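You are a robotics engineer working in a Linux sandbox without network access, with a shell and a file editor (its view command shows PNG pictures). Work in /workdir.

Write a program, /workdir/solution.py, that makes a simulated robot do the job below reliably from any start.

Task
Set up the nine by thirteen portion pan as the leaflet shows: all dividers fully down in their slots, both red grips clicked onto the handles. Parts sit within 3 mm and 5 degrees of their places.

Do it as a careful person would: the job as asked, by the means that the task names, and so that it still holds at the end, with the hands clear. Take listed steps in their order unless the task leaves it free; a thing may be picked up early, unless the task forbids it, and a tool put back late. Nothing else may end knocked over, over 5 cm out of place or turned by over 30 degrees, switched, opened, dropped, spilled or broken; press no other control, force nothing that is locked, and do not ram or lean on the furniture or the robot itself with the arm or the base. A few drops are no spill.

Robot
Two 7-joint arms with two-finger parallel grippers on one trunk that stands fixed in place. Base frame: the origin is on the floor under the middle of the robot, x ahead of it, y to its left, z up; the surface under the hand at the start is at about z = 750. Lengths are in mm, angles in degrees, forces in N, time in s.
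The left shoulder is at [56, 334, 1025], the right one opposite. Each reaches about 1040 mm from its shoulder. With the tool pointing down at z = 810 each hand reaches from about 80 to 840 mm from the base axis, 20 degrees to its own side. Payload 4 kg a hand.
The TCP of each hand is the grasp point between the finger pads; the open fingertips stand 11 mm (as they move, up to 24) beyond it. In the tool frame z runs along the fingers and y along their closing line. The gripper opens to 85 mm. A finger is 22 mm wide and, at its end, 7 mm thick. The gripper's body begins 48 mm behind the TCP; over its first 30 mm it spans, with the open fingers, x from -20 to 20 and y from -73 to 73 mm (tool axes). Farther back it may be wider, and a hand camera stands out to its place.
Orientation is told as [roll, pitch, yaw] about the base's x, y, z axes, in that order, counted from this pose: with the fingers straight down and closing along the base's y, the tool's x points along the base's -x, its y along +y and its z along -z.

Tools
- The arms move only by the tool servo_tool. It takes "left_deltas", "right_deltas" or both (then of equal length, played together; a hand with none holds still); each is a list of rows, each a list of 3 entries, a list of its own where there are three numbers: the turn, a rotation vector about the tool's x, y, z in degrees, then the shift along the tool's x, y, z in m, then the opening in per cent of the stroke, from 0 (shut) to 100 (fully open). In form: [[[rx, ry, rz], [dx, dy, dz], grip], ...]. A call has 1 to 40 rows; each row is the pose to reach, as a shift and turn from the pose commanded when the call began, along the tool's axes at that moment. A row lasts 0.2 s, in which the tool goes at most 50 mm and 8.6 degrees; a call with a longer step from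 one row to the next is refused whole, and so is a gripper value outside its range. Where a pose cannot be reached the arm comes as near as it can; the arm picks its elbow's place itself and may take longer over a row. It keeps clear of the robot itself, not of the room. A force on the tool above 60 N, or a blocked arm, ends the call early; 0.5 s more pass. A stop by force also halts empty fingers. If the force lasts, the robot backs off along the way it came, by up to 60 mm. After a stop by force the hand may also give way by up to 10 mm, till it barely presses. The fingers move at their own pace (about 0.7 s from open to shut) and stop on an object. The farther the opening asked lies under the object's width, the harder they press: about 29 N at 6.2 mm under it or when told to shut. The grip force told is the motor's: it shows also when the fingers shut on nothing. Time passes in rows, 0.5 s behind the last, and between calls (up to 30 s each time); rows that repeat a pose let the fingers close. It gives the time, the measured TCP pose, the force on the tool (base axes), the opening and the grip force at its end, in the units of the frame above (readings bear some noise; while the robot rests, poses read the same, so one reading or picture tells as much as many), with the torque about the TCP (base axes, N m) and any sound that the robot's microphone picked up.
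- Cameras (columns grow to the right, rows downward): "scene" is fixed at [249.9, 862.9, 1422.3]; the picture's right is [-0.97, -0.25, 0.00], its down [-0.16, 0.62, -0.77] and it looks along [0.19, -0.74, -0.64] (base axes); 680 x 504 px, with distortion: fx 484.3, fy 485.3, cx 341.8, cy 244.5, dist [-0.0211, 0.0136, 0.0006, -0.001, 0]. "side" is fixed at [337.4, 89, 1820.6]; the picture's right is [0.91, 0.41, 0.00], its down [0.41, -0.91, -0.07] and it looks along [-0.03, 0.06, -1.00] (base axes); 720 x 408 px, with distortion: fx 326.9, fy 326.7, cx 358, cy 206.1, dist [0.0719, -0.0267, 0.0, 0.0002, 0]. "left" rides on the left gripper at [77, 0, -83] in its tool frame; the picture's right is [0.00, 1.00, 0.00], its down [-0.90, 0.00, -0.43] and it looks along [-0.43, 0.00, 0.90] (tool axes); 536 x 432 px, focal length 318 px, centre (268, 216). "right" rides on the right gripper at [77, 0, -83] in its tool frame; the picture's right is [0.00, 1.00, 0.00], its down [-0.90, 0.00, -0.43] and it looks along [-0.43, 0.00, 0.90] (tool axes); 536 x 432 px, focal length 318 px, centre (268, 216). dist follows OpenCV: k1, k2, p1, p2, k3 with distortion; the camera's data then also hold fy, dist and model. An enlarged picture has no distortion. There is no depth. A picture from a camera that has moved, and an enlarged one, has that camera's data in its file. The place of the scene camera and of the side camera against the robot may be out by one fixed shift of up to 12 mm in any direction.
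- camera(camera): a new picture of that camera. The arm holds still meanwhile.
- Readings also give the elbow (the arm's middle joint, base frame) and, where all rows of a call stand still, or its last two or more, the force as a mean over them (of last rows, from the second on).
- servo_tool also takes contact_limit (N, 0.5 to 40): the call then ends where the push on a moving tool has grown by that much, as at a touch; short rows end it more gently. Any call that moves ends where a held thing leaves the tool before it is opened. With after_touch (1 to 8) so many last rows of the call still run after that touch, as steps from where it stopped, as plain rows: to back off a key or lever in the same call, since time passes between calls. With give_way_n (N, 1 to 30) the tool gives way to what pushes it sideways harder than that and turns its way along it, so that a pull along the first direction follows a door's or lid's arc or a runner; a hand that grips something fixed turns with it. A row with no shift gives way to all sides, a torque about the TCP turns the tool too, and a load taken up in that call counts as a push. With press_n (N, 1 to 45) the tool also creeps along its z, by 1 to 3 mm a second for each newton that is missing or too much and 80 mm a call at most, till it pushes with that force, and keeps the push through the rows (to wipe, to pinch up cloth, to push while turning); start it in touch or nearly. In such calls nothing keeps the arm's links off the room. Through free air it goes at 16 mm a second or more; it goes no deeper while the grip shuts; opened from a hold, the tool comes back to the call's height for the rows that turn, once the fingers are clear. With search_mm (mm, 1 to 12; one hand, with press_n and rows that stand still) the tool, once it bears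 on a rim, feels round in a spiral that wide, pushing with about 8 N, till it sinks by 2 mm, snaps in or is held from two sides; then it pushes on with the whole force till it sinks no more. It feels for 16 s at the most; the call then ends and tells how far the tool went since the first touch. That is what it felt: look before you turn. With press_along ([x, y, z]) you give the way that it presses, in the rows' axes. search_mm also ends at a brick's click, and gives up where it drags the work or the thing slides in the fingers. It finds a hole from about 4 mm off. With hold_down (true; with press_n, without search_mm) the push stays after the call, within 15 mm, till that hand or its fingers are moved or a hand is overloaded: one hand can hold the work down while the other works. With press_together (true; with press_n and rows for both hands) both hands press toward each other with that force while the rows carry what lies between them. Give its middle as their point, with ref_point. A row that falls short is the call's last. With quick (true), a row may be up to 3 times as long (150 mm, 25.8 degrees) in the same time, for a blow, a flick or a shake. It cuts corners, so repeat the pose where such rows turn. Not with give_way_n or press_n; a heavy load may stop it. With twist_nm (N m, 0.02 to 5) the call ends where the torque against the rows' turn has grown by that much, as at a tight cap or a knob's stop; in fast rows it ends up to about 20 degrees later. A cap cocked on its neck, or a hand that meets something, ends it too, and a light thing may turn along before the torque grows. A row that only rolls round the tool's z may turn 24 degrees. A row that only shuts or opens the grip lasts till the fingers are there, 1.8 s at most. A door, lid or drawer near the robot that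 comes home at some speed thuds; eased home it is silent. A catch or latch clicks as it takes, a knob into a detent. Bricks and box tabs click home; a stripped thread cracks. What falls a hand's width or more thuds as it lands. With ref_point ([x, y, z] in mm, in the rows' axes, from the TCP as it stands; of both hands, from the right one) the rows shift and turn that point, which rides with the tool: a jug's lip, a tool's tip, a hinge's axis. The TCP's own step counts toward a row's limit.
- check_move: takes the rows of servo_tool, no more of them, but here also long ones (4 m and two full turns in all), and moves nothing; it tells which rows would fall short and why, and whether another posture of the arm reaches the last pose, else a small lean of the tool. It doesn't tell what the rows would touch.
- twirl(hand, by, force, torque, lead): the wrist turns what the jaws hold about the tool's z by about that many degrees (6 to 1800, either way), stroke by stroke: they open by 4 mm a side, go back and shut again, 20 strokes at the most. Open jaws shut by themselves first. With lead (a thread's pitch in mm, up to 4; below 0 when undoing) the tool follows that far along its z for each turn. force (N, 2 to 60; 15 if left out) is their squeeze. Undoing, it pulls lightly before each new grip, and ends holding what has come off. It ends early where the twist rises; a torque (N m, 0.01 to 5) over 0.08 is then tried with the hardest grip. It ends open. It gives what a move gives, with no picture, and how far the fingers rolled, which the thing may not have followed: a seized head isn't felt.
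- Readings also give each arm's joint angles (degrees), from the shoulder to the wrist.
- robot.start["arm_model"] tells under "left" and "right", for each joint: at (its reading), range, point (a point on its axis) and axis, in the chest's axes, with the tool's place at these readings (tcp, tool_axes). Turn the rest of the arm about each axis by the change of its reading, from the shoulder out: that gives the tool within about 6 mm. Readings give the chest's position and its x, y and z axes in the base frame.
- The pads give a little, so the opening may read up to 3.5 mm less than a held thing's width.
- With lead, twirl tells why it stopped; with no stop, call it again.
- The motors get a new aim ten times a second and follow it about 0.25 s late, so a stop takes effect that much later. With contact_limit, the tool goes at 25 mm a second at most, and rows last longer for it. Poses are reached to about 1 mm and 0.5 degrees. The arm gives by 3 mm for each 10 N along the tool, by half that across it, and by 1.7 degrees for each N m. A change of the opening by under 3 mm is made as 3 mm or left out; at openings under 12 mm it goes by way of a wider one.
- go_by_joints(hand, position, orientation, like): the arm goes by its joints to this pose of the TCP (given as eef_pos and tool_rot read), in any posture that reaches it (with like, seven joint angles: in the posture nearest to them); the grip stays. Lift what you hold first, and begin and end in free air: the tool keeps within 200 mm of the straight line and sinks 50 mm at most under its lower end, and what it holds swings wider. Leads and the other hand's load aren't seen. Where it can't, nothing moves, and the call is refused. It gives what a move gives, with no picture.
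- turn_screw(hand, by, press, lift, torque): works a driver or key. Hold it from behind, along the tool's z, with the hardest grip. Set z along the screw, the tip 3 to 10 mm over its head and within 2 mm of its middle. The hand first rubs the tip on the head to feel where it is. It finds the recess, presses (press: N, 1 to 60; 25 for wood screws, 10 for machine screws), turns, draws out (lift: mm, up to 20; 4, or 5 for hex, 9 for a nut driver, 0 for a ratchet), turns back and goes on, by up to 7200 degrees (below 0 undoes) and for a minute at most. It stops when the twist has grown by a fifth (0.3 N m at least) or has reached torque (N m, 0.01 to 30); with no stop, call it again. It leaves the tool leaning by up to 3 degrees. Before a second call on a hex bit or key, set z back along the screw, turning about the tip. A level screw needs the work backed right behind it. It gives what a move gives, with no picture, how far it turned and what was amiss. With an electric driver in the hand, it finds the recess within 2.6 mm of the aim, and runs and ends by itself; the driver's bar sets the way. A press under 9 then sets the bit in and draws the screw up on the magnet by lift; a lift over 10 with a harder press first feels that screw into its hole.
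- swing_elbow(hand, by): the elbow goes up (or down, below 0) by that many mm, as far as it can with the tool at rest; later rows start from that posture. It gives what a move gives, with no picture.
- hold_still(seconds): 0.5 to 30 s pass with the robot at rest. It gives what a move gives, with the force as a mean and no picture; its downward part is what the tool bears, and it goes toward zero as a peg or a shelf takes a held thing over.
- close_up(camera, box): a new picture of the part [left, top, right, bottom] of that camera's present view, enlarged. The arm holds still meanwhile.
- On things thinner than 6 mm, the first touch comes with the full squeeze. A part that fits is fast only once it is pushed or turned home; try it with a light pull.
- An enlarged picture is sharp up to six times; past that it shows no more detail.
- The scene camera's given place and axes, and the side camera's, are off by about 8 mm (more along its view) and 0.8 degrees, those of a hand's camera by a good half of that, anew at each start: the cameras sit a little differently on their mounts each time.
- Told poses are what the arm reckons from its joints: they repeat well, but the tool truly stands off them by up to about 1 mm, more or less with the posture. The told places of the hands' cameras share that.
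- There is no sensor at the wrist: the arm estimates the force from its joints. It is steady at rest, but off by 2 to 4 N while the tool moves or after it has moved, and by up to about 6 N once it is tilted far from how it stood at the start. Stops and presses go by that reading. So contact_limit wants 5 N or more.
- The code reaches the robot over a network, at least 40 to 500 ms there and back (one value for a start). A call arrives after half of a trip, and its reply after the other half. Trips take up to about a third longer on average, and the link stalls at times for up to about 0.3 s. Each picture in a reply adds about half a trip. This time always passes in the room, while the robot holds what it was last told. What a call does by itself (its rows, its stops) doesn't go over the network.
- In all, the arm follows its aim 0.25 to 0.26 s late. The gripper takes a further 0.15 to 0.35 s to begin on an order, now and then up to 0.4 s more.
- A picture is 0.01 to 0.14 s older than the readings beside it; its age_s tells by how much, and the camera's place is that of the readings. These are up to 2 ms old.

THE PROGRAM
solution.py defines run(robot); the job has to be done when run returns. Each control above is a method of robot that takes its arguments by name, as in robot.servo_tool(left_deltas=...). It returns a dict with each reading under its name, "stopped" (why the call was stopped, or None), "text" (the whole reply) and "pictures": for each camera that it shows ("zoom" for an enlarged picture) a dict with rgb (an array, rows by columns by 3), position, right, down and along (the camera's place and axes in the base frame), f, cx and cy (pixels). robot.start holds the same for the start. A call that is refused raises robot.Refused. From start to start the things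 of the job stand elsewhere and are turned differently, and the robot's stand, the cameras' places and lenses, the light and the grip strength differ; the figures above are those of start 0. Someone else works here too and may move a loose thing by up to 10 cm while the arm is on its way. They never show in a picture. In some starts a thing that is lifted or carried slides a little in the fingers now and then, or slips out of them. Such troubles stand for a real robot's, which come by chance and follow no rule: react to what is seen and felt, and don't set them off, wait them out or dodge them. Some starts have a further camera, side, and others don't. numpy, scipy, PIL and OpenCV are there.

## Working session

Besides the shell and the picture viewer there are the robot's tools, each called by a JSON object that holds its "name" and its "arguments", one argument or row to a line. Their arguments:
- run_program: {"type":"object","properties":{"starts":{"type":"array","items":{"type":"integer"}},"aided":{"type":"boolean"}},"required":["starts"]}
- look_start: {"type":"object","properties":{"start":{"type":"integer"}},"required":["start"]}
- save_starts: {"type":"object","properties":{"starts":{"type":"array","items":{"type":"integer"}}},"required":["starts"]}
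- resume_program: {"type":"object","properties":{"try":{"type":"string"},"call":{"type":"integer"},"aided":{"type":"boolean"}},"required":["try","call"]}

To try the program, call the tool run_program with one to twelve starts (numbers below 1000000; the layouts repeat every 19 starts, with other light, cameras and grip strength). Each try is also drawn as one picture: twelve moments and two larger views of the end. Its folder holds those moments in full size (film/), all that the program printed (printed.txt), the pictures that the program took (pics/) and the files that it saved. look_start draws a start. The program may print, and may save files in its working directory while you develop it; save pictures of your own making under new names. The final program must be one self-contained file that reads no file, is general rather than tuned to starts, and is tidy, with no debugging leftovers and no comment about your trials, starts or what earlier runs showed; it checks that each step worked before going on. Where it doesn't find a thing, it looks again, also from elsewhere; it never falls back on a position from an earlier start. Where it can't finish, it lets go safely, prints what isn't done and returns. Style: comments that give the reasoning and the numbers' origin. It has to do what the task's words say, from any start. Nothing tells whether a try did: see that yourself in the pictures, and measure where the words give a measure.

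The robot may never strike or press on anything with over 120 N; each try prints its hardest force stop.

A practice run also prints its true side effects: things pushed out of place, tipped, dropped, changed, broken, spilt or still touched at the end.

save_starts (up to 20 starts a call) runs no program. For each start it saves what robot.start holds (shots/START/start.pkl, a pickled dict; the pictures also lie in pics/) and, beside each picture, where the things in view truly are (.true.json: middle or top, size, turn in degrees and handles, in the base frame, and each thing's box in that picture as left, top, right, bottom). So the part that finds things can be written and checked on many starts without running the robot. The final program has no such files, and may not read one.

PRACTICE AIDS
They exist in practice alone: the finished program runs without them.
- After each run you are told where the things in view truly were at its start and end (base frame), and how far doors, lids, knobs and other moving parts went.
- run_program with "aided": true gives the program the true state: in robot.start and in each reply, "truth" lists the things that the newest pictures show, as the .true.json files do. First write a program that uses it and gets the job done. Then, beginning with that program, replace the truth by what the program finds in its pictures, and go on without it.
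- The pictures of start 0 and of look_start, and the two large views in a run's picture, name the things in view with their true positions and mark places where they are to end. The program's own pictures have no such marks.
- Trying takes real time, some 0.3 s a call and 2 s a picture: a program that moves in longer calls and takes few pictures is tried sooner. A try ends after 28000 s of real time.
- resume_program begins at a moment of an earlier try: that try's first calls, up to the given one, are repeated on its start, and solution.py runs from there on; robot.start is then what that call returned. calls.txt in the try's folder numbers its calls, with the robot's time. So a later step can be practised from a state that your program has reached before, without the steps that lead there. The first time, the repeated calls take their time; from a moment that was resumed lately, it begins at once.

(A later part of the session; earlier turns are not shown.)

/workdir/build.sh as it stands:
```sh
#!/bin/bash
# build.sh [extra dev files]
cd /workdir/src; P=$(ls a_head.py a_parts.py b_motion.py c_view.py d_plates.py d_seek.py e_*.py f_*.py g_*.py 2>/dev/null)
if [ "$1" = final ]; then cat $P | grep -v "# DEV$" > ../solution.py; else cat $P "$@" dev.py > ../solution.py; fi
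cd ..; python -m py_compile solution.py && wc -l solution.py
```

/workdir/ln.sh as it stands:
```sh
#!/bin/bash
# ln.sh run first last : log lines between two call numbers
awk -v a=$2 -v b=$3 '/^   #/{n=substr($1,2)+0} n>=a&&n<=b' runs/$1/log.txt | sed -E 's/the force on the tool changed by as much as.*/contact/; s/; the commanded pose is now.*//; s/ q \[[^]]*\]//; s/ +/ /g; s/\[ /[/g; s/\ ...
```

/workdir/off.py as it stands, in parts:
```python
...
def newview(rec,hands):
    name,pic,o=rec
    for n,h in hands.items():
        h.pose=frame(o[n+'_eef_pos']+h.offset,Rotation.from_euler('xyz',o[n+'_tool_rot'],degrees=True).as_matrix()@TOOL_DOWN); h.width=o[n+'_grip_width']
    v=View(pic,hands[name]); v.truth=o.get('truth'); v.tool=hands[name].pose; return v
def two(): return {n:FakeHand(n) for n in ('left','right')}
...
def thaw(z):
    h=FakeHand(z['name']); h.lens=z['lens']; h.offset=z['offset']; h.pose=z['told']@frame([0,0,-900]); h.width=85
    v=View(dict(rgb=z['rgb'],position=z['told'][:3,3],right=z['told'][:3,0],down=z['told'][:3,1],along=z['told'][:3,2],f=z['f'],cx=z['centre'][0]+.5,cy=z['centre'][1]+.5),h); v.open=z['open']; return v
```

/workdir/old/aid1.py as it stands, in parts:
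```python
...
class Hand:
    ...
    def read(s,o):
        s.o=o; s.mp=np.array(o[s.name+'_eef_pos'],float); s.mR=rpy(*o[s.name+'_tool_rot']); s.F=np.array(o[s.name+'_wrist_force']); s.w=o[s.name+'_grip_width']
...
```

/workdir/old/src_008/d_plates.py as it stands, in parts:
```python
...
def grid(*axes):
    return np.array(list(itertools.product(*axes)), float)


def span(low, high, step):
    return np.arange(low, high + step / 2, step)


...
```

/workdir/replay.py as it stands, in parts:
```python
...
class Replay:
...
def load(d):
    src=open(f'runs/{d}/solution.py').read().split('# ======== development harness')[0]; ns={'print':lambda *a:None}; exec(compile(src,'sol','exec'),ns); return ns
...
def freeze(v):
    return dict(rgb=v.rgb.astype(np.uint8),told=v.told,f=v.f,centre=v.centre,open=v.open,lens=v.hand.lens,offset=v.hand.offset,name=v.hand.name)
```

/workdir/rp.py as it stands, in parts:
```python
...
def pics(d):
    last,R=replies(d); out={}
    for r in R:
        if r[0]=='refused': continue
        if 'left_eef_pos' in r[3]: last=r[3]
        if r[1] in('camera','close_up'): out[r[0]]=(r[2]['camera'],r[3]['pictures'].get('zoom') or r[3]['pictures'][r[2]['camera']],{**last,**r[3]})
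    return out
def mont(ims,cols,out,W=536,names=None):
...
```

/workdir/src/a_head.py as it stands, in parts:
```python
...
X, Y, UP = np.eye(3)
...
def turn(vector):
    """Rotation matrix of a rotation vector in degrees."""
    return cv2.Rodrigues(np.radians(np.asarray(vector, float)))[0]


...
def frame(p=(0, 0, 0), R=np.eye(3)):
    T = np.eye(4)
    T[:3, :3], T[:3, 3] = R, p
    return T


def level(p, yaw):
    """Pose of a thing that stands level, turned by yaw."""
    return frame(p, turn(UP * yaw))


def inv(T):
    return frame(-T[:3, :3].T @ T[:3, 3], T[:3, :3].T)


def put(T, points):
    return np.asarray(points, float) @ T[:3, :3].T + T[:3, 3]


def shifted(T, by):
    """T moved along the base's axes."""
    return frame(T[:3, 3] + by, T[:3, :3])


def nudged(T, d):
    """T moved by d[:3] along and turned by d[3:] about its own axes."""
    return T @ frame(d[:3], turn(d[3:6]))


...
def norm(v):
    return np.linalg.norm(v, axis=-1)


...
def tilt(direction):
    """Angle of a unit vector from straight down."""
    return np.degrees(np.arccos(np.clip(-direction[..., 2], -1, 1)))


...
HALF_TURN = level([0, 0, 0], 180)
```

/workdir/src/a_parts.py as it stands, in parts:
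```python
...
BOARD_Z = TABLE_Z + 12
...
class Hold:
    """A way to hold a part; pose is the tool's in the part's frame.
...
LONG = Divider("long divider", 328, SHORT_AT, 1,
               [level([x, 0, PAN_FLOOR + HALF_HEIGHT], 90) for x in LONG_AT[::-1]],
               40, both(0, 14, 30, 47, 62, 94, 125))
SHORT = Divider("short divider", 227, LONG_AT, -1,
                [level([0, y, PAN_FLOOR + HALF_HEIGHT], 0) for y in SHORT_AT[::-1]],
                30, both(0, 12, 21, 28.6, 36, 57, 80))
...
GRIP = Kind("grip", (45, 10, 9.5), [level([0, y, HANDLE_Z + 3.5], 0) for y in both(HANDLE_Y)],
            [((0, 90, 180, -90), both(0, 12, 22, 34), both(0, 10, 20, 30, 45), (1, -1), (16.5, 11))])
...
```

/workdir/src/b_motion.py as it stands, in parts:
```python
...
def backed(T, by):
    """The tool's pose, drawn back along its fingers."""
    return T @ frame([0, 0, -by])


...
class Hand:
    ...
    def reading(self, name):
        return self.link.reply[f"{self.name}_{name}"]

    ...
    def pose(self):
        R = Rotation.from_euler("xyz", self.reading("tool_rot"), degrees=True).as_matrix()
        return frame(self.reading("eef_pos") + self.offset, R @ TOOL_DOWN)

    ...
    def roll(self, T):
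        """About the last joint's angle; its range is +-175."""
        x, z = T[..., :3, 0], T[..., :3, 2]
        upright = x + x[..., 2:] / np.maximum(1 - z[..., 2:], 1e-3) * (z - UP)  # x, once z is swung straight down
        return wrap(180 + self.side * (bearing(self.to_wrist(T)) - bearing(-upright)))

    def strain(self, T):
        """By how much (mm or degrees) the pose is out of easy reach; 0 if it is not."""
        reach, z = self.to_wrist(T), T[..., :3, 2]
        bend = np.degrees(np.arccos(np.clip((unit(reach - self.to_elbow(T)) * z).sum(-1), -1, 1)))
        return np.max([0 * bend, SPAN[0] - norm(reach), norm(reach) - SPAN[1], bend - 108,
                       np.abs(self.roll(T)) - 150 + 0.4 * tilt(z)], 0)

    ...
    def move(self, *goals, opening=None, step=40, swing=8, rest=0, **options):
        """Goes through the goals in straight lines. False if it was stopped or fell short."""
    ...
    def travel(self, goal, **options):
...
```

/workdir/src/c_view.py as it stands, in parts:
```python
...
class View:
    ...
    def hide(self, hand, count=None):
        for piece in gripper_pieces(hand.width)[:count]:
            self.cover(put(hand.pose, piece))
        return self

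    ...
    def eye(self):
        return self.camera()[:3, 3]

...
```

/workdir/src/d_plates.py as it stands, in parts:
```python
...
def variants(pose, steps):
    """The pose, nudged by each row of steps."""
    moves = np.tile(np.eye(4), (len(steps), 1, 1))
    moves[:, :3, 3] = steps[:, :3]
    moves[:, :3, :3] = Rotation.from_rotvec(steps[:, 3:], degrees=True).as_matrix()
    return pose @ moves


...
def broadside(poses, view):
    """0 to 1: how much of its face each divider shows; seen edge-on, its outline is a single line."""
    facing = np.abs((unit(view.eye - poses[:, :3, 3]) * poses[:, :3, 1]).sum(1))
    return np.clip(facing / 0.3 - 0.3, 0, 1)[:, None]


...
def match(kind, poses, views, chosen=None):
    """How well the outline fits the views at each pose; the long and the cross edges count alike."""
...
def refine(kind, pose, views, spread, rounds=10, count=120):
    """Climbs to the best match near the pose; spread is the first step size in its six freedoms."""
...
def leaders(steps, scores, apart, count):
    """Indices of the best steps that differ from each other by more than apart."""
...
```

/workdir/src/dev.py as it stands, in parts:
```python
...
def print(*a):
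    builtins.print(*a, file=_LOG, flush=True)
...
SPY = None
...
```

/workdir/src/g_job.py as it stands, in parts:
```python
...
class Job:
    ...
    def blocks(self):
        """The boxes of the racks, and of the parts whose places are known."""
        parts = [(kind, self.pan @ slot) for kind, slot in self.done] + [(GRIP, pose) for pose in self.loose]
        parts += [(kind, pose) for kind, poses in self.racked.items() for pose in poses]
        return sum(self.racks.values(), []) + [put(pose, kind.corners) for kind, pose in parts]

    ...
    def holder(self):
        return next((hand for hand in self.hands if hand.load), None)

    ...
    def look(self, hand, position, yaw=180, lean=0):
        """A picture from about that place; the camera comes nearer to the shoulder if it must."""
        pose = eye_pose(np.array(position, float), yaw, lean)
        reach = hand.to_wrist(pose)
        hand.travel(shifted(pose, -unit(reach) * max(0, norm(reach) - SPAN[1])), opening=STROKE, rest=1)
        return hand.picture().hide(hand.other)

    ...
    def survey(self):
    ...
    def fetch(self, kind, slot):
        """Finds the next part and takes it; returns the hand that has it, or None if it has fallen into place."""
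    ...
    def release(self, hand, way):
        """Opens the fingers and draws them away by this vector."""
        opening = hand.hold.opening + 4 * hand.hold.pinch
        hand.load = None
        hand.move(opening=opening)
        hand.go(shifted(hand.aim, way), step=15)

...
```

```bash
cd /workdir && cat replay.py; cat t12.py | head -40; cat t9.py | head -30
```

```text
"""Runs the built program against a recorded try; returns its namespace."""
from rp import *
import time
class Out(BaseException): pass
class Replay:
    class Refused(Exception): pass
    def __init__(s,d,upto=10**9): s.start,s.R=replies(d); s.i=0; s.n=0; s.upto=upto; s.truth=s.start.get('truth')
    def __getattr__(s,name):
        def call(**kw):
            if s.i>=len(s.R) or s.n>=s.upto: raise Out('end')
            r=s.R[s.i]; s.i+=1
            if r[0]=='refused': raise s.Refused(r[2])
            if r[1]!=name: raise Out(f'diverged at {r[0]}: {name} for {r[1]}')
            s.n=r[0]
            if r[3].get('truth') is not None and name in('camera','close_up'): s.truth=r[3]['truth']
            return r[3]
        return call
def load(d):
    src=open(f'runs/{d}/solution.py').read().split('# ======== development harness')[0]; ns={'print':lambda *a:None}; exec(compile(src,'sol','exec'),ns); return ns
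def record(d,fn,upto=10**9):
    """arguments of every call of the top-level function fn in that try"""
    import copy
    ns=load(d); rob=Replay(d,upto); ns['SPY']=rob; calls=[]; f=ns[fn]
    def spy(*a,**k): r=f(*a,**k); calls.append((rob.n,a,k,r,rob.truth)); return r
    ns[fn]=spy
    try: ns['run'](rob)
    except Out as e: print(e)
    except Exception as e: print('ended',repr(e))
    return ns,calls
def freeze(v):
    return dict(rgb=v.rgb.astype(np.uint8),told=v.told,f=v.f,centre=v.centre,open=v.open,lens=v.hand.lens,offset=v.hand.offset,name=v.hand.name)
from t9 import *
s=pickle.load(open('shots/0/start.pkl','rb'))
class R: start=s
link=Link(R); L,Rr=Hand(link,'left'),Hand(link,'right'); L.other,Rr.other=Rr,L
exec(open('t10.py').read().split('for f in FILES')[0])
P=pickle.load(open('v/parts.pkl','rb')) if os.path.exists('v/parts.pkl') else {}
class H: pass
for f in FILES:
    d=load(f); kind=d['kind']; pan=d['pan']; run=d['f'].split('.')[0]
    if f not in P:
        P[f]=seek_divider(kind,d['views'],d['rough'],boxes(d)+prev.get(run,[]))[0]
        if P[f][2,2]<.98: prev.setdefault(run,[]).append(put(P[f],kind.corners))
        pickle.dump(P,open('v/parts.pkl','wb'))
    part=P[f]; t=time.time()
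    B=[put(pan@s,LONG.corners) for s in LONG.slots] if kind is SHORT else [put(k,kind.corners) for k in d['known'] if abs(put(inv(pan),k[:3,3])[1])<50]
    y0,dy,x0=(253,40,-50) if kind is LONG else (-250,-30,-108)
    rack=[pan@level([x0,y0+dy*k,31],0) for k in range(len(kind.slots))]
    B+=[put(p,kind.corners) for p in rack[1:] if gap(p,part)[0]>28 and (put(inv(pan),part[:3,3])[1]-put(inv(pan),p[:3,3])[1])*dy<0]+rack_blocks(kind,rack[-1]@(HALF_TURN if kind is LONG else np.eye(4)))
    G=Ground(pan,B); g=choose_grasp([L,Rr],kind,part,pan@kind.slots[1],G); h=g and g.hold
    out=g and (g.hand.name,'roll',h.roll,'along',h.along,'lean',h.lean,'depth',h.depth,'skew',round(g.skew),'risk',grasp_risk(g,part@g.pose,G))
    if g:
        k=H(); k.pose=part@g.pose; k.held=inv(g.pose); k.load=kind; k.width=h.width; out=(*out,'out',way_out(k,G)[-1:])
    else:
        try: hand,tool,w,sh=choose_drag([L,Rr],kind,part,G); out=('DRAG',hand.name,put(inv(part),tool[:3,3]).round(),w,sh.round())
        except Trouble as e: out=e
    print(d['f'],kind.name[0],put(inv(pan),part[:3,3]).round().astype(int),'pitch',round(np.degrees(np.arcsin(part[2,0]))),'up',round(tilt(-part[:3,2])),out,round(time.time()-t,1))
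from off import *
KINDS={k.name:k for k in (LONG,SHORT,GRIP)}
def load(f):
    d=pickle.load(open(f,'rb')); d['f']=f[5:-4].replace('_start','_').replace('/seek','.'); d['views']=[thaw(z) for z in d['views']]; d['kind']=KINDS[d['kind']]
    g=Ground(d['pan'],[]); g.height=d['height']; g.tight,g.wide=(cv2.dilate(g.height,np.ones((s,s),np.uint8)) for s in (5,13)); d['ground']=g
    d['true']=[t for t in d['truth'] if t['name']==d['kind'].name and all(norm(np.array(t['centre'])-k[:3,3])>4 for k in d['known'])]
    return d
FILES=sorted(glob.glob('runs/010_start*/seek*.pkl'))
if __name__=='__main__':
    ims=[];names=[]
    for f in FILES:
        d=load(f); print(d['f'],d['kind'].name[0],[(put(inv(d['pan']),t['centre']).round().tolist(),t['yaw'],t['tilt'],t['foot_top_z']) for t in d['true']])
        v=min(d['views'],key=lambda v:tilt(unit(d['rough'][:3,3]-v.eye))); ims.append(canvas(v,1)); names.append(d['f'])
    mont(ims,5,'v/a.png',380,names)
```

```bash
cd /workdir && mkdir -p held && cat > t13.py <<'E'
from replay import *
import sys
d=sys.argv[1]
ns=load(d); rob=Replay(d); ns['SPY']=rob; ns['truth_near']=lambda *a:''
J=ns['Job']; lh=J.locate_held; vo=J.views_of
S={}
def views_of(s,*a):
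    S['views']=vo(s,*a); return S['views']
def locate_held(s,holder,towards):
    rec=dict(kind=holder.load.name,held=holder.held.copy(),tool=holder.pose,width=holder.width,pinch=holder.hold.pinch,depth=holder.hold.depth,pan=s.pan,blocks=s.blocks(),n=rob.n,holder=holder.name)
    S['views']=None
    try: return lh(s,holder,towards)
    finally:
        if S['views']:
            rec.update(views=[freeze(v) for v in S['views']],truth=rob.truth); pickle.dump(rec,open(f'held/{d}_{rec["n"]}.pkl','wb'))
J.locate_held=locate_held; J.views_of=views_of
try: ns['run'](rob)
except Out as e: print(d,e)
E
(for d in 011_start4 011_start7; do python t13.py $d; done) & (for d in 011_start9 011_start10; do python t13.py $d; done); wait; ls held
```

```text
011_start4 diverged at 60: go_by_joints for servo_tool
011_start9 diverged at 210: servo_tool for camera
011_start10 diverged at 81: go_by_joints for camera
011_start7 diverged at 434: servo_tool for close_up
011_start7_402.pkl
011_start9_124.pkl
```

```bash
cd /workdir && cat > t14.py <<'E'
from off import *
import re,ast
def samples(d):
    P=pics(d); hands=two(); out=[]; cams=[]; pans={}; n=0
    for l in open(f'runs/{d}/log.txt'):
        m=re.match(r'(left|right) lens \[(.*)\] \[(.*)\] (.*)',l)
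        if m:
            hands[m[1]].lens=np.array(m[2].split(),float); pans[m[1]]=level([*map(float,m[3].split()),BOARD_Z],float(m[4]))
            if m[1]=='right': hands['right'].offset=(pans['left']-pans['right'])[:3,3]
        m=re.match(r'\s+#(\d+) (\S+) (\S+)',l)
        if m:
            n=int(m[1])
            if m[2]=='camera': cams.append(n)
            if m[2]=='check': cams=[]
        m=re.match(r'(PICK|PASS) (long divider |short divider |grip )?(left|right) .*(\{.*\})',l)
        if m:
            if m[2]: kind={'l':LONG,'s':SHORT,'g':GRIP}[m[2][0]]
            holder=m[3]; h=ast.literal_eval(m[4]); cams=[]
        if l.startswith('HELD') and kind is not GRIP:
            cs=[c for c in cams if P[c][0]!=holder][-4:]
            views=[newview(P[c],hands).hide(hands[holder]) for c in cs]
            tool=hands[holder].pose
            holds=[Hold(kind.size,h['roll'],h['along'],h['lean'],f,h['depth']) for f in (1,-1)]
            ts=[t for t in views[-1].truth if t['name']==kind.name]
            t=min(ts,key=lambda t:norm(t['centre']-tool[:3,3]))
            guess=min((tool@inv(k.pose) for k in holds),key=lambda g:norm(g[:3,3]-t['centre']))
            out.append(dict(d=d,n=n,kind=kind.name,hold=h,views=[dict(rgb=v.rgb.astype(np.uint8),told=v.told,f=v.f,centre=v.centre,open=v.open,lens=v.hand.lens,offset=v.hand.offset,name=v.hand.name) for v in views],tool=tool,guess=guess,truth=t,width=hands[holder].width,pan=pans['left']))
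            print(d,n,kind.name[0],h,len(views),'w',hands[holder].width,'truth-guess',put(inv(guess),t['centre']),'tilt',t['tilt'],round(tilt(-guess[:3,2])))
    return out
S=[]
for d in ['011_start4','011_start7','011_start9','011_start10']: S+=samples(d)
pickle.dump(S,open('held/S011.pkl','wb'))
E
rm held/*; python t14.py
```

```text
011_start4 166 l {'roll': 180, 'along': 94, 'lean': 0, 'depth': 15, 'skew': -45} 4 w 2.1 truth-guess [-0.78 -0.3   0.45] tilt 90 90
011_start4 1052 s {'roll': -90, 'along': 0, 'lean': -12, 'depth': 11, 'skew': 0} 4 w 45.9 truth-guess [-0.05  1.02  0.21] tilt 44 135Traceback (most recent call last):
  File "/workdir/t14.py", line 31, in <module>
    for d in ['011_start4','011_start7','011_start9','011_start10']: S+=samples(d)
                                                                        ~~~~~~~^^^
  File "/workdir/t14.py", line 24, in samples
    ts=[t for t in views[-1].truth if t['name']==kind.name]
                   ~~~~~^^^^
IndexError: list index out of range
```

```bash
cd /workdir && sed -i "s/if m\[2\]=='check': cams=\[\]/pass/; s/holder=m\[3\]; h=ast.literal_eval(m\[4\]); cams=\[\]/holder=m[3]; h=ast.literal_eval(m[4]); cams=[]/" t14.py && python - <<'E'
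s=open('t14.py').read()
s=s.replace("cs=[c for c in cams if P[c][0]!=holder][-4:]","cs=[c for c in cams if P[c][0]!=holder and c>n-16][-4:]\n            if len(cs)<2: print(d,n,'skip',cams[-5:],holder); continue")
open('t14.py','w').write(s)
E
python t14.py
```

```text
011_start4 166 l {'roll': 180, 'along': 94, 'lean': 0, 'depth': 15, 'skew': -45} 4 w 2.1 truth-guess [-0.78 -0.3   0.45] tilt 90 90
011_start4 1052 s {'roll': -90, 'along': 0, 'lean': -12, 'depth': 11, 'skew': 0} 4 w 45.9 truth-guess [-0.05  1.02  0.21] tilt 44 135
011_start4 1077 skip [1066, 1071, 1073, 1075, 1077] left
011_start4 1110 s {'roll': -90, 'along': 6, 'lean': 24, 'depth': 11, 'skew': 0} 4 w 45.9 truth-guess [-0.17  0.7  -1.45] tilt 47 45
011_start4 1125 s {'roll': -90, 'along': 6, 'lean': 24, 'depth': 11, 'skew': 0} 4 w 45.9 truth-guess [-0.67  0.24 -0.99] tilt 47 45
011_start7 410 s {'roll': 90, 'along': 0, 'lean': 12, 'depth': 11, 'skew': 0} 4 w 46.1 truth-guess [-0.64  1.74 -0.7 ] tilt 30 30
011_start9 132 l {'roll': 0, 'along': 0, 'lean': 0, 'depth': 25, 'skew': 0} 4 w 2.0 truth-guess [0.93 0.43 0.85] tilt 0 0
011_start9 525 s {'roll': 90, 'along': -50, 'lean': -12, 'depth': 2, 'skew': 0} 4 w 46.0 truth-guess [ 0.66 -4.54  0.62] tilt 61 61
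011_start9 540 s {'roll': 90, 'along': -50, 'lean': -12, 'depth': 2, 'skew': 0} 4 w 46.0 truth-guess [ 1.49 -4.03  0.36] tilt 31 31
011_start9 576 s {'roll': 90, 'along': 0, 'lean': -12, 'depth': 2, 'skew': 0} 4 w 46.0 truth-guess [ 1.73 -1.5  -0.2 ] tilt 59 60
011_start9 592 s {'roll': 90, 'along': 0, 'lean': -12, 'depth': 2, 'skew': 0} 4 w 46.0 truth-guess [ 2.35 -1.52 -0.49] tilt 44 45
011_start9 646 s {'roll': -90, 'along': -6, 'lean': -12, 'depth': 11, 'skew': 0} 4 w 46.0 truth-guess [-1.9   0.86 -0.76] tilt 76 75
011_start10 87 l {'roll': 90, 'along': 0, 'lean': 0, 'depth': 11, 'skew': 0} 4 w 46.0 truth-guess [-0.65  0.06  0.18] tilt 60 60
011_start10 298 s {'roll': 90, 'along': -36, 'lean': 0, 'depth': 11, 'skew': 0} 4 w 46.0 truth-guess [ 0.3  -1.   -0.43] tilt 46 45
```

```bash
cd /workdir && cat >> src/d_plates.py <<'E'


def fit_held(kind, tool, guess, views):
    """A divider in the fingers, which it may have slid or pivoted between: its pose and the match."""
    pads = tool @ frame(UP * 15)
    steps = grid([0], [0], span(-10, 10, 1), [0], span(-20, 20, 0.5), [0])
    poses = variants(pads, steps) @ inv(pads) @ guess
    scores = match(kind, poses, views, kind.lengthwise) - 0.002 * norm(steps)
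    fits = []
    for k in leaders(steps, scores, [1, 1, 2, 1, 2, 1], 4):
        slides = variants(poses[k], grid(span(-20, 20, 1), *[[0]] * 5))
        fits.append(refine(kind, slides[match(kind, slides, views).argmax()], views, np.array([1, 1, 1, 2, 0.4, 0.4]), 7, 80))
    return max(fits, key=lambda fit: fit[1])
E
cat > t15.py <<'E'
from off import *
S=pickle.load(open('held/S011.pkl','rb')); rng=np.random.default_rng(0); ims=[]
for s in S:
    kind=LONG if s['kind'][0]=='l' else SHORT; views=[thaw(z) for z in s['views']]; out=[]; t=time.time()
    for k in range(3):
        pads=s['tool']@frame(UP*15); d=np.r_[rng.uniform(-8,8),0,rng.uniform(-4,4),0,rng.uniform(-10,10),0]*(k>0)
        best=[]
        for flip in (np.eye(4),frame(R=turn(X*180))):
            g=nudged(pads,d)@inv(pads)@s['guess']@flip
            best.append(fit_held(kind,s['tool'],g,views))
        p,sc=max(best,key=lambda b:b[1])
        out.append(f"{sc:.2f}/{min(b[1] for b in best):.2f} {norm(p[:3,3]-s['truth']['centre']):.1f} {min(abs(tilt(p[:3,2])-s['truth']['tilt']),abs(tilt(-p[:3,2])-s['truth']['tilt'])):.0f}")
    print(s['d'],s['n'],out,round((time.time()-t)/6,1),[round(float(broadside(p[None],v)[0,0]),1) for v in views])
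E
python t15.py
```

```text
011_start4 166 ['0.84/0.53 0.3 1', '0.84/0.53 0.6 0', '0.84/0.53 0.4 0'] 0.9 [1.0, 1.0, 1.0, 1.0]
011_start4 1052 ['0.55/0.48 2.5 3', '0.55/0.48 2.5 3', '0.55/0.48 1.9 1'] 0.6 [1.0, 0.6, 0.7, 1.0]
011_start4 1110 ['0.66/0.55 1.4 1', '0.66/0.55 1.3 0', '0.66/0.55 1.8 0'] 0.6 [0.9, 0.7, 0.9, 1.0]
011_start4 1125 ['0.65/0.55 1.1 0', '0.65/0.55 0.9 0', '0.64/0.55 0.9 1'] 0.5 [1.0, 0.7, 0.9, 1.0]
011_start7 410 ['0.69/0.59 0.5 0', '0.70/0.59 1.3 0', '0.70/0.59 1.1 0'] 0.5 [0.6, 0.4, 1.0, 0.9]
011_start9 132 ['0.61/0.43 1.6 0', '0.61/0.43 1.6 0', '0.61/0.44 1.9 0'] 0.8 [0.5, 0.6, 1.0, 1.0]
011_start9 525 ['0.66/0.50 1.5 1', '0.66/0.50 1.5 0', '0.66/0.49 1.6 1'] 0.6 [1.0, 1.0, 0.9, 1.0]
011_start9 540 ['0.67/0.50 1.6 2', '0.67/0.51 1.9 2', '0.67/0.50 1.7 2'] 0.6 [0.9, 0.0, 0.2, 1.0]
011_start9 576 ['0.71/0.58 1.2 0', '0.71/0.58 1.3 0', '0.71/0.58 1.2 0'] 0.5 [1.0, 1.0, 0.7, 1.0]
011_start9 592 ['0.66/0.54 0.8 0', '0.66/0.54 1.1 0', '0.66/0.54 1.0 0'] 0.6 [1.0, 0.9, 0.5, 0.9]
011_start9 646 ['0.78/0.62 1.4 0', '0.78/0.62 1.1 0', '0.77/0.62 1.2 1'] 0.6 [1.0, 1.0, 0.9, 1.0]
011_start10 87 ['0.64/0.49 1.0 0', '0.64/0.49 1.0 1', '0.64/0.49 0.8 0'] 0.9 [1.0, 1.0, 0.8, 0.4]
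011_start10 298 ['0.63/0.49 1.4 0', '0.62/0.50 1.3 1', '0.62/0.50 1.4 1'] 0.6 [1.0, 0.6, 1.0, 1.0]
```

```bash
cd /workdir && for r in 4 7 9 10; do echo "== $r"; awk '/^   #/{n=substr($1,2)+0} /^PICK.*depth.: 2,/{print n, $0; f=1} f&&/cl7|contact_limit.: 7/{print; g=1; next} g{print; g=0; f=0}' runs/011_start$r/log.txt | sed -E "s/the force on the tool changed by as much as.*/contact/; s/ q \[[^]]*\]//; s/ +/ /g; s/'//g" | cut -c1-135; done
```

```text
== 4
129 PICK long divider left [490.8 170. 762.6] {roll: -90, along: -50, lean: 24, depth: 2, skew: 0}
 #134 323s l se [432.3 174.8 785.1] [ 1 24 176] F [1 1 0] w 56.4 {contact_limit: 7} ["stopped in row 11 (left hand): contact
 #135 326s l se [430.7 175.7 786.8] [ 1 24 176] F [0 1 3] w 45.6 {press_n: 5} 
294 PICK short divider right [ 503.9 -265.1 774.2] {roll: -90, along: -36, lean: 24, depth: 2, skew: 15}
 #299 643s r se [ 462. -261.9 791.9] [ 16 23 -173] F [-1 -1 3] w 56.4 {contact_limit: 7} ["stopped in row 12 (right hand): contact
 #300 645s r se [ 460.3 -260.3 795.3] [ 16 23 -173] F [0 0 3] w 0.0 {press_n: 5} [stopped in row 3 (right hand): the held thing left th
314 PICK short divider right [ 504.1 -260.2 767.9] {roll: -90, along: -50, lean: 0, depth: 2, skew: 0}
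 #320 692s r se [ 454.9 -257.2 788. ] [ 12 0 -180] F [-1 -2 2] w 56.4 {contact_limit: 7} ["stopped in row 12 (right hand): contact
 #321 693s r se [ 455.2 -254. 789.2] [ 12 0 -180] F [-1 -1 1] w 0.0 {press_n: 5} [stopped in row 1 (right hand): the held thing left th
335 PICK short divider right [ 504.8 -271.3 767.7] {roll: 90, along: 26, lean: 24, depth: 2, skew: 0}
 #340 732s r se [ 471.2 -268.1 790.9] [ 13 23 -174] F [ 0 -1 2] w 56.4 {contact_limit: 7} ["stopped in row 11 (right hand): contact
 #341 736s r se [ 471.6 -267.5 794.3] [ 13 24 -174] F [2 0 6] w 0.0 {press_n: 5} 
356 PICK short divider right [ 505. -270.9 768. ] {roll: 90, along: 50, lean: 0, depth: 2, skew: 0}
 #361 778s r se [ 454.7 -268. 788.2] [ 12 0 -179] F [0 0 3] w 56.4 {contact_limit: 7} ["stopped in row 12 (right hand): contact
 #362 779s r se [ 454.5 -267.1 790.1] [ 12 0 -179] F [2 0 1] w 0.0 {press_n: 5} [stopped in row 3 (right hand): the held thing left the
376 PICK short divider right [ 505. -281.6 767.9] {roll: 90, along: 26, lean: 12, depth: 2, skew: 0}
 #382 826s r se [ 475. -279. 789.7] [ 12 12 -175] F [-2 0 3] w 56.4 {contact_limit: 7} ["stopped in row 12 (right hand): contact
 #383 828s r se [ 475.8 -275.6 791.7] [ 12 12 -175] F [1 0 1] w 0.0 {press_n: 5} [stopped in row 3 (right hand): the held thing left th
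641 PICK short divider right [ 494.1 -284.5 767.6] {roll: -90, along: 12, lean: -12, depth: 2, skew: 0}
 #646 1606s r se [ 509.9 -279.9 789.2] [ 11 -12 -180] F [ 0 -1 4] w 56.4 {contact_limit: 7} ["stopped in row 11 (right hand): contact
 #647 1609s r se [ 511.4 -279.4 793.1] [ 11 -12 -180] F [2 0 5] w 0.0 {press_n: 5} 
799 PICK short divider right [ 492.6 -283.8 767.5] {roll: -90, along: 18, lean: 0, depth: 2, skew: 0}
 #805 2045s r se [ 511.8 -280.7 787. ] [ 10 0 -177] F [ 0 -2 8] w 56.7 {contact_limit: 7} 
 #806 2046s r se [ 511.9 -278.3 788.2] [ 10 0 -177] F [-2 4 9] w 45.3 
1268 PICK short divider right [ 470.4 -261.7 763.3] {roll: -90, along: -50, lean: 12, depth: 2, skew: 0}
 #1273 3061s r se [ 417. -260.3 783.4] [ 0 12 179] F [0 0 6] w 56.4 {contact_limit: 7} 
 #1274 3064s r se [ 419. -259.2 789.7] [ 0 12 179] F [ 1 -3 22] w 0.0 
1292 PICK short divider right [ 470.6 -254.3 762.9] {roll: 90, along: 6, lean: 12, depth: 2, skew: 0}
 #1297 3118s r se [ 462.2 -255.8 783.6] [ 0 12 -179] F [1 0 6] w 56.1 {contact_limit: 7} 
 #1298 3120s r se [ 462.5 -253.7 785.4] [ 0 12 -179] F [-2 2 9] w 45.9 
== 7
== 9
153 PICK long divider left [576.5 95.8 766.9] {roll: 90, along: 0, lean: 0, depth: 2, skew: 0}
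 #157 368s l se [576.6 95.7 785. ] [ 0 0 73] F [-1 0 4] w 56.0 {contact_limit: 7} 
 #158 370s l se [576.8 95.1 791.4] [ 0 0 73] F [-2 0 1] w 0.0 [stopped in row 1 (left hand): the held thing left the tool; the commande
172 PICK long divider left [574.7 95.9 766.4] {roll: 90, along: 0, lean: 0, depth: 2, skew: 0}
 #177 414s l se [574.5 95.9 784.9] [ 0 0 -108] F [-4 0 6] w 56.4 {contact_limit: 7} 
 #178 417s l se [575.8 95.9 791.4] [ 0 0 -108] F [-2 0 0] w 0.0 [stopped in row 1 (left hand): the held thing left the tool; the comman
192 PICK long divider left [573. 96.7 766.5] {roll: 90, along: 0, lean: -12, depth: 2, skew: 0}
 #196 453s l se [572.2 92.6 786.9] [ 0 -12 72] F [-2 1 6] w 56.4 {contact_limit: 7} 
 #197 455s l se [572.7 92.1 789. ] [ 0 -12 72] F [-3 3 9] w 46.0 
451 PICK short divider right [ 406.6 -118.6 762.7] {roll: 90, along: -50, lean: 0, depth: 2, skew: 0}
 #456 996s r se [ 356.8 -123.1 795.5] [ -1 0 -176] F [-2 1 2] w 56.4 {contact_limit: 7} ["stopped in row 6 (right hand): contact
 #457 997s r se [ 357.2 -124. 845.7] [ -1 0 -176] F [-1 -2 1] w 56.4 
469 PICK short divider right [ 406.5 -118.4 762.9] {roll: 90, along: -50, lean: -12, depth: 2, skew: 0}
 #474 1037s r se [ 364.2 -123.6 794.2] [ -1 -12 -176] F [1 2 1] w 56.4 {contact_limit: 7} ["stopped in row 8 (right hand): contact
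 #475 1038s r se [ 374.6 -123.7 842.9] [ -1 -12 -176] F [-1 0 -1] w 56.4 
487 PICK short divider right [ 406.6 -118.4 763.4] {roll: 90, along: -50, lean: 12, depth: 2, skew: 0}
 #493 1087s r se [ 352.5 -124. 791.2] [ 0 12 -176] F [-1 0 2] w 56.4 {contact_limit: 7} ["stopped in row 10 (right hand): contact
 #494 1088s r se [ 342. -124. 840.1] [ 0 12 -176] F [0 0 0] w 56.4 
506 PICK short divider right [ 406.4 -118.5 762.9] {roll: 90, along: -50, lean: -12, depth: 2, skew: 0}
 #512 1134s r se [ 353.6 -123.5 781. ] [ 0 -12 4] F [-3 -3 3] w 56.4 {contact_limit: 7} 
 #513 1136s r se [ 353.5 -123.5 781.8] [ 0 -12 4] F [-4 -2 3] w 46.0 
559 PICK short divider left [600.9 107.2 814.4] {roll: 90, along: 0, lean: -12, depth: 2, skew: 0}
 #563 1251s l se [601.7 104.3 833.7] [ -1 -11 150] F [-3 0 4] w 56.4 {contact_limit: 7} 
 #564 1252s l se [602.4 103.9 835.4] [ -1 -11 149] F [-2 0 4] w 46.0 
== 10
612 PICK short divider left [516. 558.8 761.4] {roll: -90, along: -50, lean: 0, depth: 2, skew: 0}
 #617 1475s l se [566.9 562.1 780. ] [ 5 -1 -179] F [-2 1 6] w 56.9 {contact_limit: 7} 
 #618 1478s l se [568.8 568.1 786.6] [ 3 0 -179] F [ 1 7 13] w 0.0 
712 PICK short divider left [516.1 558.7 761.5] {roll: -90, along: -50, lean: 12, depth: 2, skew: 0}
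 #716 1724s l se [562.4 560.8 781.3] [ 5 11 -179] F [0 0 5] w 56.6 {contact_limit: 7} 
 #717 1726s l se [563.4 567.6 788.3] [ 4 12 -179] F [-1 6 14] w 0.0 
```

```bash
cd /workdir && cat > src/x_pinch.py <<'E'


def true_part(job, hand, kind, near):
    job.look(hand, near + [-20, 0, 260])
    t = min((t for t in SPY.truth if t['name'] == kind.name), key=lambda t: norm(t['centre'] - near))
    return level([*t['centre'][:2], near[2]], t['yaw']) @ frame(R=turn(X * 90)), t

def run(robot):
    job = Job(robot); job.survey()
    kind = SHORT if int(robot.start['right_eef_pos'][0]) % 2 else LONG
    hand = job.fetch(kind, kind.slots[0])
    spot = job.pan @ level([0, 0, 4 + 18], 90) @ frame(R=turn(X * 45))
    spot = min((spot, level(spot[:3, 3], 0) @ HALF_TURN @ frame(R=spot[:3, :3])), key=lambda s: hand.strain(s @ inv(hand.held)) + .01 * abs(hand.roll(s @ inv(hand.held))))
    hand.travel(shifted(spot, UP * 30) @ inv(hand.held)); hand.move(shifted(hand.aim, -UP * 32), step=3, contact_limit=6)
    job.release(hand, -60 * hand.aim[:3, 2])
    near = job.pan[:3, 3] + UP * 5
    for rep in range(2):
      for lean, mode, target in itertools.product((0, 6, 12, 22), ('p5', 'p2', 'none'), (0, 43)):
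        if rep == 0 and target == 43 or rep == 1 and mode == 'p2': continue
        try:
            part, t = true_part(job, hand, kind, near)
            near = part[:3, 3]
            holds = [Hold(kind.size, r, 0, lean, f, 2) for r in (90, -90) for f in (1, -1)]
            hold = min((h for h in holds if tilt((part @ h.pose)[:3, 2]) < 60), key=lambda h: hand.strain(part @ h.pose) + .01 * abs(hand.roll(part @ h.pose)))
            tool = part @ hold.pose
            hand.travel(backed(tool, 20), opening=56, rest=2)
            free = hand.move(backed(tool, -8), step=2, contact_limit=7); z0 = hand.pose[2, 3] - tool[2, 3]; f0 = hand.reading('wrist_force')[2]
            if mode == 'none': hand.move(opening=target)
            else:
                hand.move(opening=56, press_n=int(mode[1]), rest=3)
                hand.move(opening=target, press_n=int(mode[1]), rest=7)
            w1, z1, f1 = hand.width, hand.pose[2, 3] - tool[2, 3], hand.reading('wrist_force')[2]
            low = hand.pose; out = [w1]
            if w1 > 30:
                hand.move(shifted(low, UP * 12), step=4, rest=1); out.append(hand.width)
                if hand.width > 30:
                    # roll about the plate's length, low over the floor
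                    c = frame(near + UP * 45, part[:3, :3]); up = shifted(low, UP * 45)
                    hand.move(up, c @ frame(R=turn(X * 30)) @ inv(c) @ up, c @ frame(R=turn(-X * 30)) @ inv(c) @ up, up, step=30, swing=6, rest=1); out.append(hand.width)
                back = job.pan[:3, 3] - near; back[2] = 0
                hand.move(shifted(low, UP * 12 + back), shifted(low, UP * 2 + back), step=6); near = near + back
            hand.move(opening=56); hand.move(shifted(hand.aim, UP * 40), step=20)
            print('RES', kind.name[0], lean, mode, target, 'free', free, round(z0, 1), round(f0), '|', round(z1, 1), round(f1), out, t['tilt'])
        except Trouble as e: print('RES', lean, mode, target, e)
E
python - <<'E'
import pickle
for s in range(19): 
    try: print(s,int(pickle.load(open(f'/workdir/shots/{s}/start.pkl','rb'))['right_eef_pos'][0])%2,end='; ')
    except Exception as e: pass
E
./build.sh x_pinch.py
```

```text
0 0; 1 1; 2 0; 3 0; 4 1; 5 0; 6 1; 7 0; 8 1; 9 0; 10 0; 11 1; 12 0; 13 0; 14 1; 15 1; 16 0; 17 0; 18 0; 2053 solution.py
```

{"name": "run_program", "arguments": {
  "starts": [12,14],
  "aided": true
}}

```text
start 12: the program ran to its end; ended at 99 s after 50 calls; force stops 0; side effects: none; picture: runs/012_start12/film.png
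truly, at the start (base frame, mm): portion pan middle [499.0, 212.0, 789.0], turned -90.0 degrees; long divider middle [451.0, 545.0, 793.0], turned 0.0 degrees; long divider middle [451.0, 505.0, 793.0], turned 0.0 degrees; long divider middle [451.0, 465.0, 793.0], turned 0.0 degrees; short divider middle [389.0, -38.0, 793.0], turned 0.0 degrees; short divider middle [389.0, -68.0, 793.0], turned 0.0 degrees; short divider middle [389.0, -98.0, 793.0], turned 0.0 degrees; short divider middle [388.0, -128.0, 793.0], turned 0.0 degrees; short divider middle [388.0, -158.0, 793.0], turned 0.0 degrees; short divider middle [388.0, -188.0, 793.0], turned 0.0 degrees; silicone grip middle [311.0, 333.0, 771.0], turned -59.0 degrees; silicone grip middle [313.0, 106.0, 771.0], turned 0.0 degrees; short divider holder middle [389.0, -113.0, 773.0], turned -90.0 degrees; long divider holder middle [451.0, 505.0, 773.0], turned -90.0 degrees; beech pastry board middle [449.0, 190.0, 756.0], turned -90.0 degrees
truly, at the end (base frame, mm): portion pan middle [499.0, 212.0, 789.0], turned -90.0 degrees; long divider middle [451.0, 545.0, 793.0], turned 0.0 degrees; long divider middle [451.0, 505.0, 793.0], turned 0.0 degrees; long divider middle [470.0, 212.0, 767.0], turned 90.0 degrees; short divider middle [389.0, -38.0, 793.0], turned 0.0 degrees; short divider middle [389.0, -68.0, 793.0], turned 0.0 degrees; short divider middle [389.0, -98.0, 793.0], turned 0.0 degrees; short divider middle [388.0, -128.0, 793.0], turned 0.0 degrees; short divider middle [388.0, -158.0, 793.0], turned 0.0 degrees; short divider middle [388.0, -188.0, 793.0], turned 0.0 degrees; silicone grip middle [311.0, 333.0, 771.0], turned -59.0 degrees; silicone grip middle [313.0, 106.0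, 771.0], turned 0.0 degrees; beech pastry board middle [449.0, 190.0, 756.0], turned -90.0 degrees; pan leaflet middle [769.0, 152.0, 883.0], turned -89.0 degrees; long divider holder middle [451.0, 505.0, 773.0], turned -90.0 degrees; plastic measure middle [510.0, -584.0, 753.0], turned 178.0 degrees
Traceback (most recent call last):
  File "solution.py", line 2050, in run
    try: _run(SPY)
         ~~~~^^^^^
  File "solution.py", line 1977, in run
    job.release(hand, -60 * hand.aim[:3, 2])
    ~~~~~~~~~~~^^^^^^^^^^^^^^^^^^^^^^^^^^^^^
  File "solution.py", line 1663, in release
    hand.go(shifted(hand.aim, way), step=15)
    ~~~~~~~^^^^^^^^^^^^^^^^^^^^^^^^^^^^^^^^^
  File "solution.py", line 398, in go
    raise Trouble(f"the {self.name} hand did not get to {np.round(goals[-1][:3, 3])}")
<run_path>.Trouble: the left hand did not get to [556. 210. 873.]

start 14: the program ran to its end; ended at 688 s after 277 calls; force stops 2, the hardest at 60 N; side effects: none; picture: runs/012_start14/film.png
truly, at the start (base frame, mm): portion pan middle [595.0, 194.0, 789.0], turned -90.0 degrees; long divider middle [543.0, 527.0, 793.0], turned 0.0 degrees; long divider middle [543.0, 487.0, 793.0], turned 0.0 degrees; long divider middle [543.0, 447.0, 793.0], turned 0.0 degrees; short divider middle [490.0, -57.0, 793.0], turned 0.0 degrees; short divider middle [490.0, -87.0, 793.0], turned 0.0 degrees; short divider middle [490.0, -117.0, 793.0], turned 0.0 degrees; short divider middle [490.0, -147.0, 793.0], turned 0.0 degrees; short divider middle [490.0, -177.0, 793.0], turned 0.0 degrees; short divider middle [491.0, -207.0, 793.0], turned 0.0 degrees; silicone grip middle [410.0, 256.0, 771.0], turned 0.0 degrees; silicone grip middle [394.0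, 8.0, 771.0], turned 121.0 degrees; long divider holder middle [543.0, 487.0, 773.0], turned -90.0 degrees; short divider holder middle [490.0, -132.0, 773.0], turned -90.0 degrees; beech pastry board middle [546.0, 172.0, 756.0], turned -90.0 degrees
truly, at the end (base frame, mm): portion pan middle [632.0, 196.0, 789.0], turned -94.0 degrees; long divider middle [543.0, 527.0, 793.0], turned 0.0 degrees; long divider middle [543.0, 487.0, 793.0], turned 0.0 degrees; long divider middle [543.0, 447.0, 793.0], turned 0.0 degrees; short divider middle [703.0, 200.0, 767.0], turned -93.0 degrees; short divider middle [490.0, -87.0, 793.0], turned 0.0 degrees; short divider middle [490.0, -117.0, 793.0], turned 0.0 degrees; short divider middle [490.0, -147.0, 793.0], turned 0.0 degrees; short divider middle [490.0, -177.0, 793.0], turned 0.0 degrees; short divider middle [491.0, -207.0, 793.0], turned 0.0 degrees; silicone grip middle [410.0, 255.0, 771.0], turned 0.0 degrees; silicone grip middle [394.0, 8.0, 771.0], turned 121.0 degrees; beech pastry board middle [546.0, 172.0, 756.0], turned -90.0 degrees; long divider holder middle [543.0, 487.0, 773.0], turned -90.0 degrees; pan leaflet middle [896.0, 98.0, 883.0], turned -97.0 degrees; short divider holder middle [490.0, -132.0, 773.0], turned -90.0 degrees
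```

```bash
cd /workdir && grep RES runs/012_start14/log.txt; ./ln.sh 012_start12 45 52; ./ln.sh 012_start14 46 72
```

```text
RES s 0 p5 0 free False -2.5 1 | 0.0 4 [46.1, 46.1, 0.0] 90
RES s 0 p2 0 free False -2.1 2 | 0.0 1 [46.1, 46.1, 16.4] 90
RES s 0 none 0 free False -2.1 2 | -0.1 3 [46.1, 46.1, 0.0] 90
RES s 6 p5 0 free False 2.5 0 | 3.7 5 [0.0] 90
RES s 6 p2 0 free False 3.6 1 | 3.7 2 [0.0] 90
RES s 6 none 0 free False 3.3 0 | 3.7 1 [0.0] 90
RES s 12 p5 0 free False 4.0 1 | 3.6 5 [0.0] 90
RES s 12 p2 0 free False 3.5 0 | 3.7 2 [0.0] 90
RES s 12 none 0 free False 3.5 2 | 3.7 2 [0.0] 90
RES s 22 p5 0 free False 6.3 0 | 3.5 4 [0.0] 90
RES s 22 p2 0 free False 6.3 1 | 3.6 3 [0.0] 90
RES s 22 none 0 free False 6.3 2 | 5.7 0 [0.0] 90
RES s 0 p5 0 free False 2.7 0 | 3.9 4 [0.0] 90
RES s 0 p5 43 free False 3.3 1 | 0.0 5 [46.1, 46.1, 43.5] 90
RES s 0 none 0 free False 9.0 2 | 8.5 -1 [0.0] 90
RES s 0 none 43 free False 9.7 1 | 9.7 0 [43.3, 43.3, 43.3] 90
RES 6 p5 0 the left hand did not get to [670. 205. 809.]
RES 6 p5 43 the left hand did not get to [670. 206. 809.]
RES 6 none 0 the left hand did not get to [670. 206. 809.]
RES 6 none 43 the left hand did not get to [670. 205. 809.]
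RES 12 p5 0 the left hand did not get to [670. 211. 809.]
RES s 12 p5 43 free False 9.1 1 | 7.4 4 [44.0, 43.5, 43.5] 90
RES s 12 none 0 free False 30.3 5 | 27.8 0 [0.0] 90
RES s 12 none 43 free False 8.7 -1 | 10.6 0 [43.5, 43.5, 43.5] 90
RES s 22 p5 0 free False 25.7 0 | 4.6 1 [0.0] 90
RES s 22 p5 43 free False 26.5 -1 | 21.3 4 [44.4, 43.3, 42.8] 90
RES s 22 none 0 free False 9.4 4 | 9.8 -1 [0.0] 90
RES s 22 none 43 free False 29.9 5 | 33.3 7 [44.4, 42.8, 42.8] 90
 #45 89s l [450.3 464.4 886.6] [0 0 179] F [0 0 -1] w 2.0 
 #46 94s l [513.5 211.4 831.7] [-45 0 -90] F [-4 1 4] w 2.0 
 #47 95s l [513.1 210.9 831.3] [-45 0 -91] F [-3 0 1] w 2.0 cl6 ["stopped in row 3 (left hand): contact
 #48 96s l [513.2 210.9 831.2] [-46 0 -91] F [0 0 0] w 15.8 
 #49 98s l [540. 211.8 857.9] [-43 0 -90] F [1 -2 0] w 15.8 
 #50 99s l [540.7 211.8 859.2] [-43 -1 -90] F [0 -1 -1] w 15.8 
Traceback (most recent call last):
 File "solution.py", line 2050, in run
 try: _run(SPY)
 ~~~~^^^^^
 File "solution.py", line 1977, in run
 job.release(hand, -60 * hand.aim[:3, 2])
 ~~~~~~~~~~~^^^^^^^^^^^^^^^^^^^^^^^^^^^^^
 File "solution.py", line 1663, in release
 hand.go(shifted(hand.aim, way), step=15)
 ~~~~~~~^^^^^^^^^^^^^^^^^^^^^^^^^^^^^^^^^
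 File "solution.py", line 398, in go
 raise Trouble(f"the {self.name} hand did not get to {np.round(goals[-1][:3, 3])}")
<run_path>.Trouble: the left hand did not get to [556. 210. 873.]

cpu 7
 #46 97s l [537.1 193.8 840.2] [-45 0 90] F [-1 1 0] w 16.0 
 #47 102s l [449.9 450.4 1059.6] [0 0 -180] F [-1 1 0] w 16.0 
 #48 105s l [541.6 193.4 918.8] [0 25 180] F [-2 1 2] w 85.3 
 #49 camera left 
 #50 110s l [576.2 195.7 807.7] [0 0 91] F [-1 -1 -1] w 56.4 
 #51 114s l [575.7 196.3 785.1] [0 0 91] F [-1 0 1] w 56.4 cl7 ["stopped in row 14 (left hand): contact
 #52 116s l [576.1 196.4 785. ] [0 0 91] F [-1 0 5] w 56.4 {'press_n': 5} 
 #53 118s l [577. 196.2 787.6] [0 0 91] F [1 0 4] w 46.1 {'press_n': 5} 
 #54 120s l [575.9 196.2 797.3] [0 0 91] F [0 2 -2] w 46.1 
 #55 122s l [567.9 195.6 828.3] [-25 0 91] F [0 0 0] w 0.0 ['stopped in row 7 (left hand): the held thing left the tool
 #56 124s l [596.9 194.2 791.4] [0 0 91] F [-2 1 5] w 0.0 
 #57 126s l [597. 194.2 791.2] [0 0 91] F [-2 0 1] w 56.8 
 #58 127s l [597.1 194.3 829.7] [0 0 91] F [-2 1 -1] w 56.8 
RES s 0 p5 0 free False -2.5 1 | 0.0 4 [46.1, 46.1, 0.0] 90
 #59 132s l [541.8 193.8 918.7] [0 26 180] F [-3 2 0] w 85.3 
 #60 camera left 
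 #61 138s l [591.6 196.3 807.4] [0 0 91] F [-1 -1 1] w 56.4 
 #62 141s l [592.3 195.6 785.5] [0 0 91] F [-2 0 2] w 56.4 cl7 ["stopped in row 14 (left hand): contact
 #63 143s l [592. 195.8 785.5] [0 0 91] F [-2 -1 4] w 56.4 {'press_n': 2} 
 #64 145s l [592.2 196.3 787.6] [0 0 91] F [-1 -1 1] w 46.1 {'press_n': 2} 
 #65 147s l [592.2 196.6 799.6] [0 0 91] F [-2 1 -1] w 46.1 
 #66 149s l [584. 196.3 829.9] [-24 0 91] F [-1 1 0] w 16.4 ['stopped in row 7 (left hand): the held thing left the tool
 #67 151s l [596. 194.3 791.4] [0 0 91] F [-3 1 5] w 0.0 
 #68 153s l [595.9 194.1 791.3] [0 0 91] F [-1 1 0] w 55.6 
 #69 154s l [595.7 194.7 829.6] [0 0 91] F [-2 1 0] w 55.6 
RES s 0 p2 0 free False -2.1 2 | 0.0 1 [46.1, 46.1, 16.4] 90
 #70 159s l [541.8 194.2 919. ] [0 25 -180] F [0 -1 0] w 85.3 
 #71 camera left 
 #72 164s l [611.5 198. 807.5] [0 0 91] F [-2 0 1] w 56.4 
```

```bash
cd /workdir && ls shots/16/pics shots/13/pics; python - <<'E'
from rp import *
import json,glob
ims=[cv2.imread(f) for s in (13,16) for f in sorted(glob.glob(f'shots/{s}/pics/*scene.png'))]
mont(ims,2,'v/a.png',680)
for s in (13,16):
    d=pickle.load(open(f'shots/{s}/start.pkl','rb'))
    for f in glob.glob(f'shots/{s}/pics/*scene.true.json'):
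        j=json.load(open(f)); print(s,[(t['name'],t.get('centre')) for t in (j if isinstance(j,list) else j.get('things',[])) if 'divider' not in t['name']])
E
```

```text
shots/13/pics:
000_left.json
000_left.png
000_left.true.json
000_right.json
000_right.png
000_right.true.json
000_scene.json
000_scene.png
000_scene.true.json
000_side.json
000_side.png
000_side.true.json

shots/16/pics:
000_left.json
000_left.png
000_left.true.json
000_right.json
000_right.png
000_right.true.json
000_scene.json
000_scene.png
000_scene.true.json
000_side.json
000_side.png
000_side.true.json
13 [('portion pan', [645.0, 143.0, 789.0]), ('silicone grip', [472.0, 221.0, 771.0]), ('silicone grip', [435.0, 101.0, 771.0]), ('beech pastry board', [595.0, 121.0, 756.0])]
16 [('portion pan', [645.0, -20.0, 789.0]), ('silicone grip', [455.0, 75.0, 771.0]), ('silicone grip', [437.0, -85.0, 771.0]), ('beech pastry board', [596.0, -42.0, 756.0]), ('pan leaflet', [924.0, 110.0, 883.0])]
```

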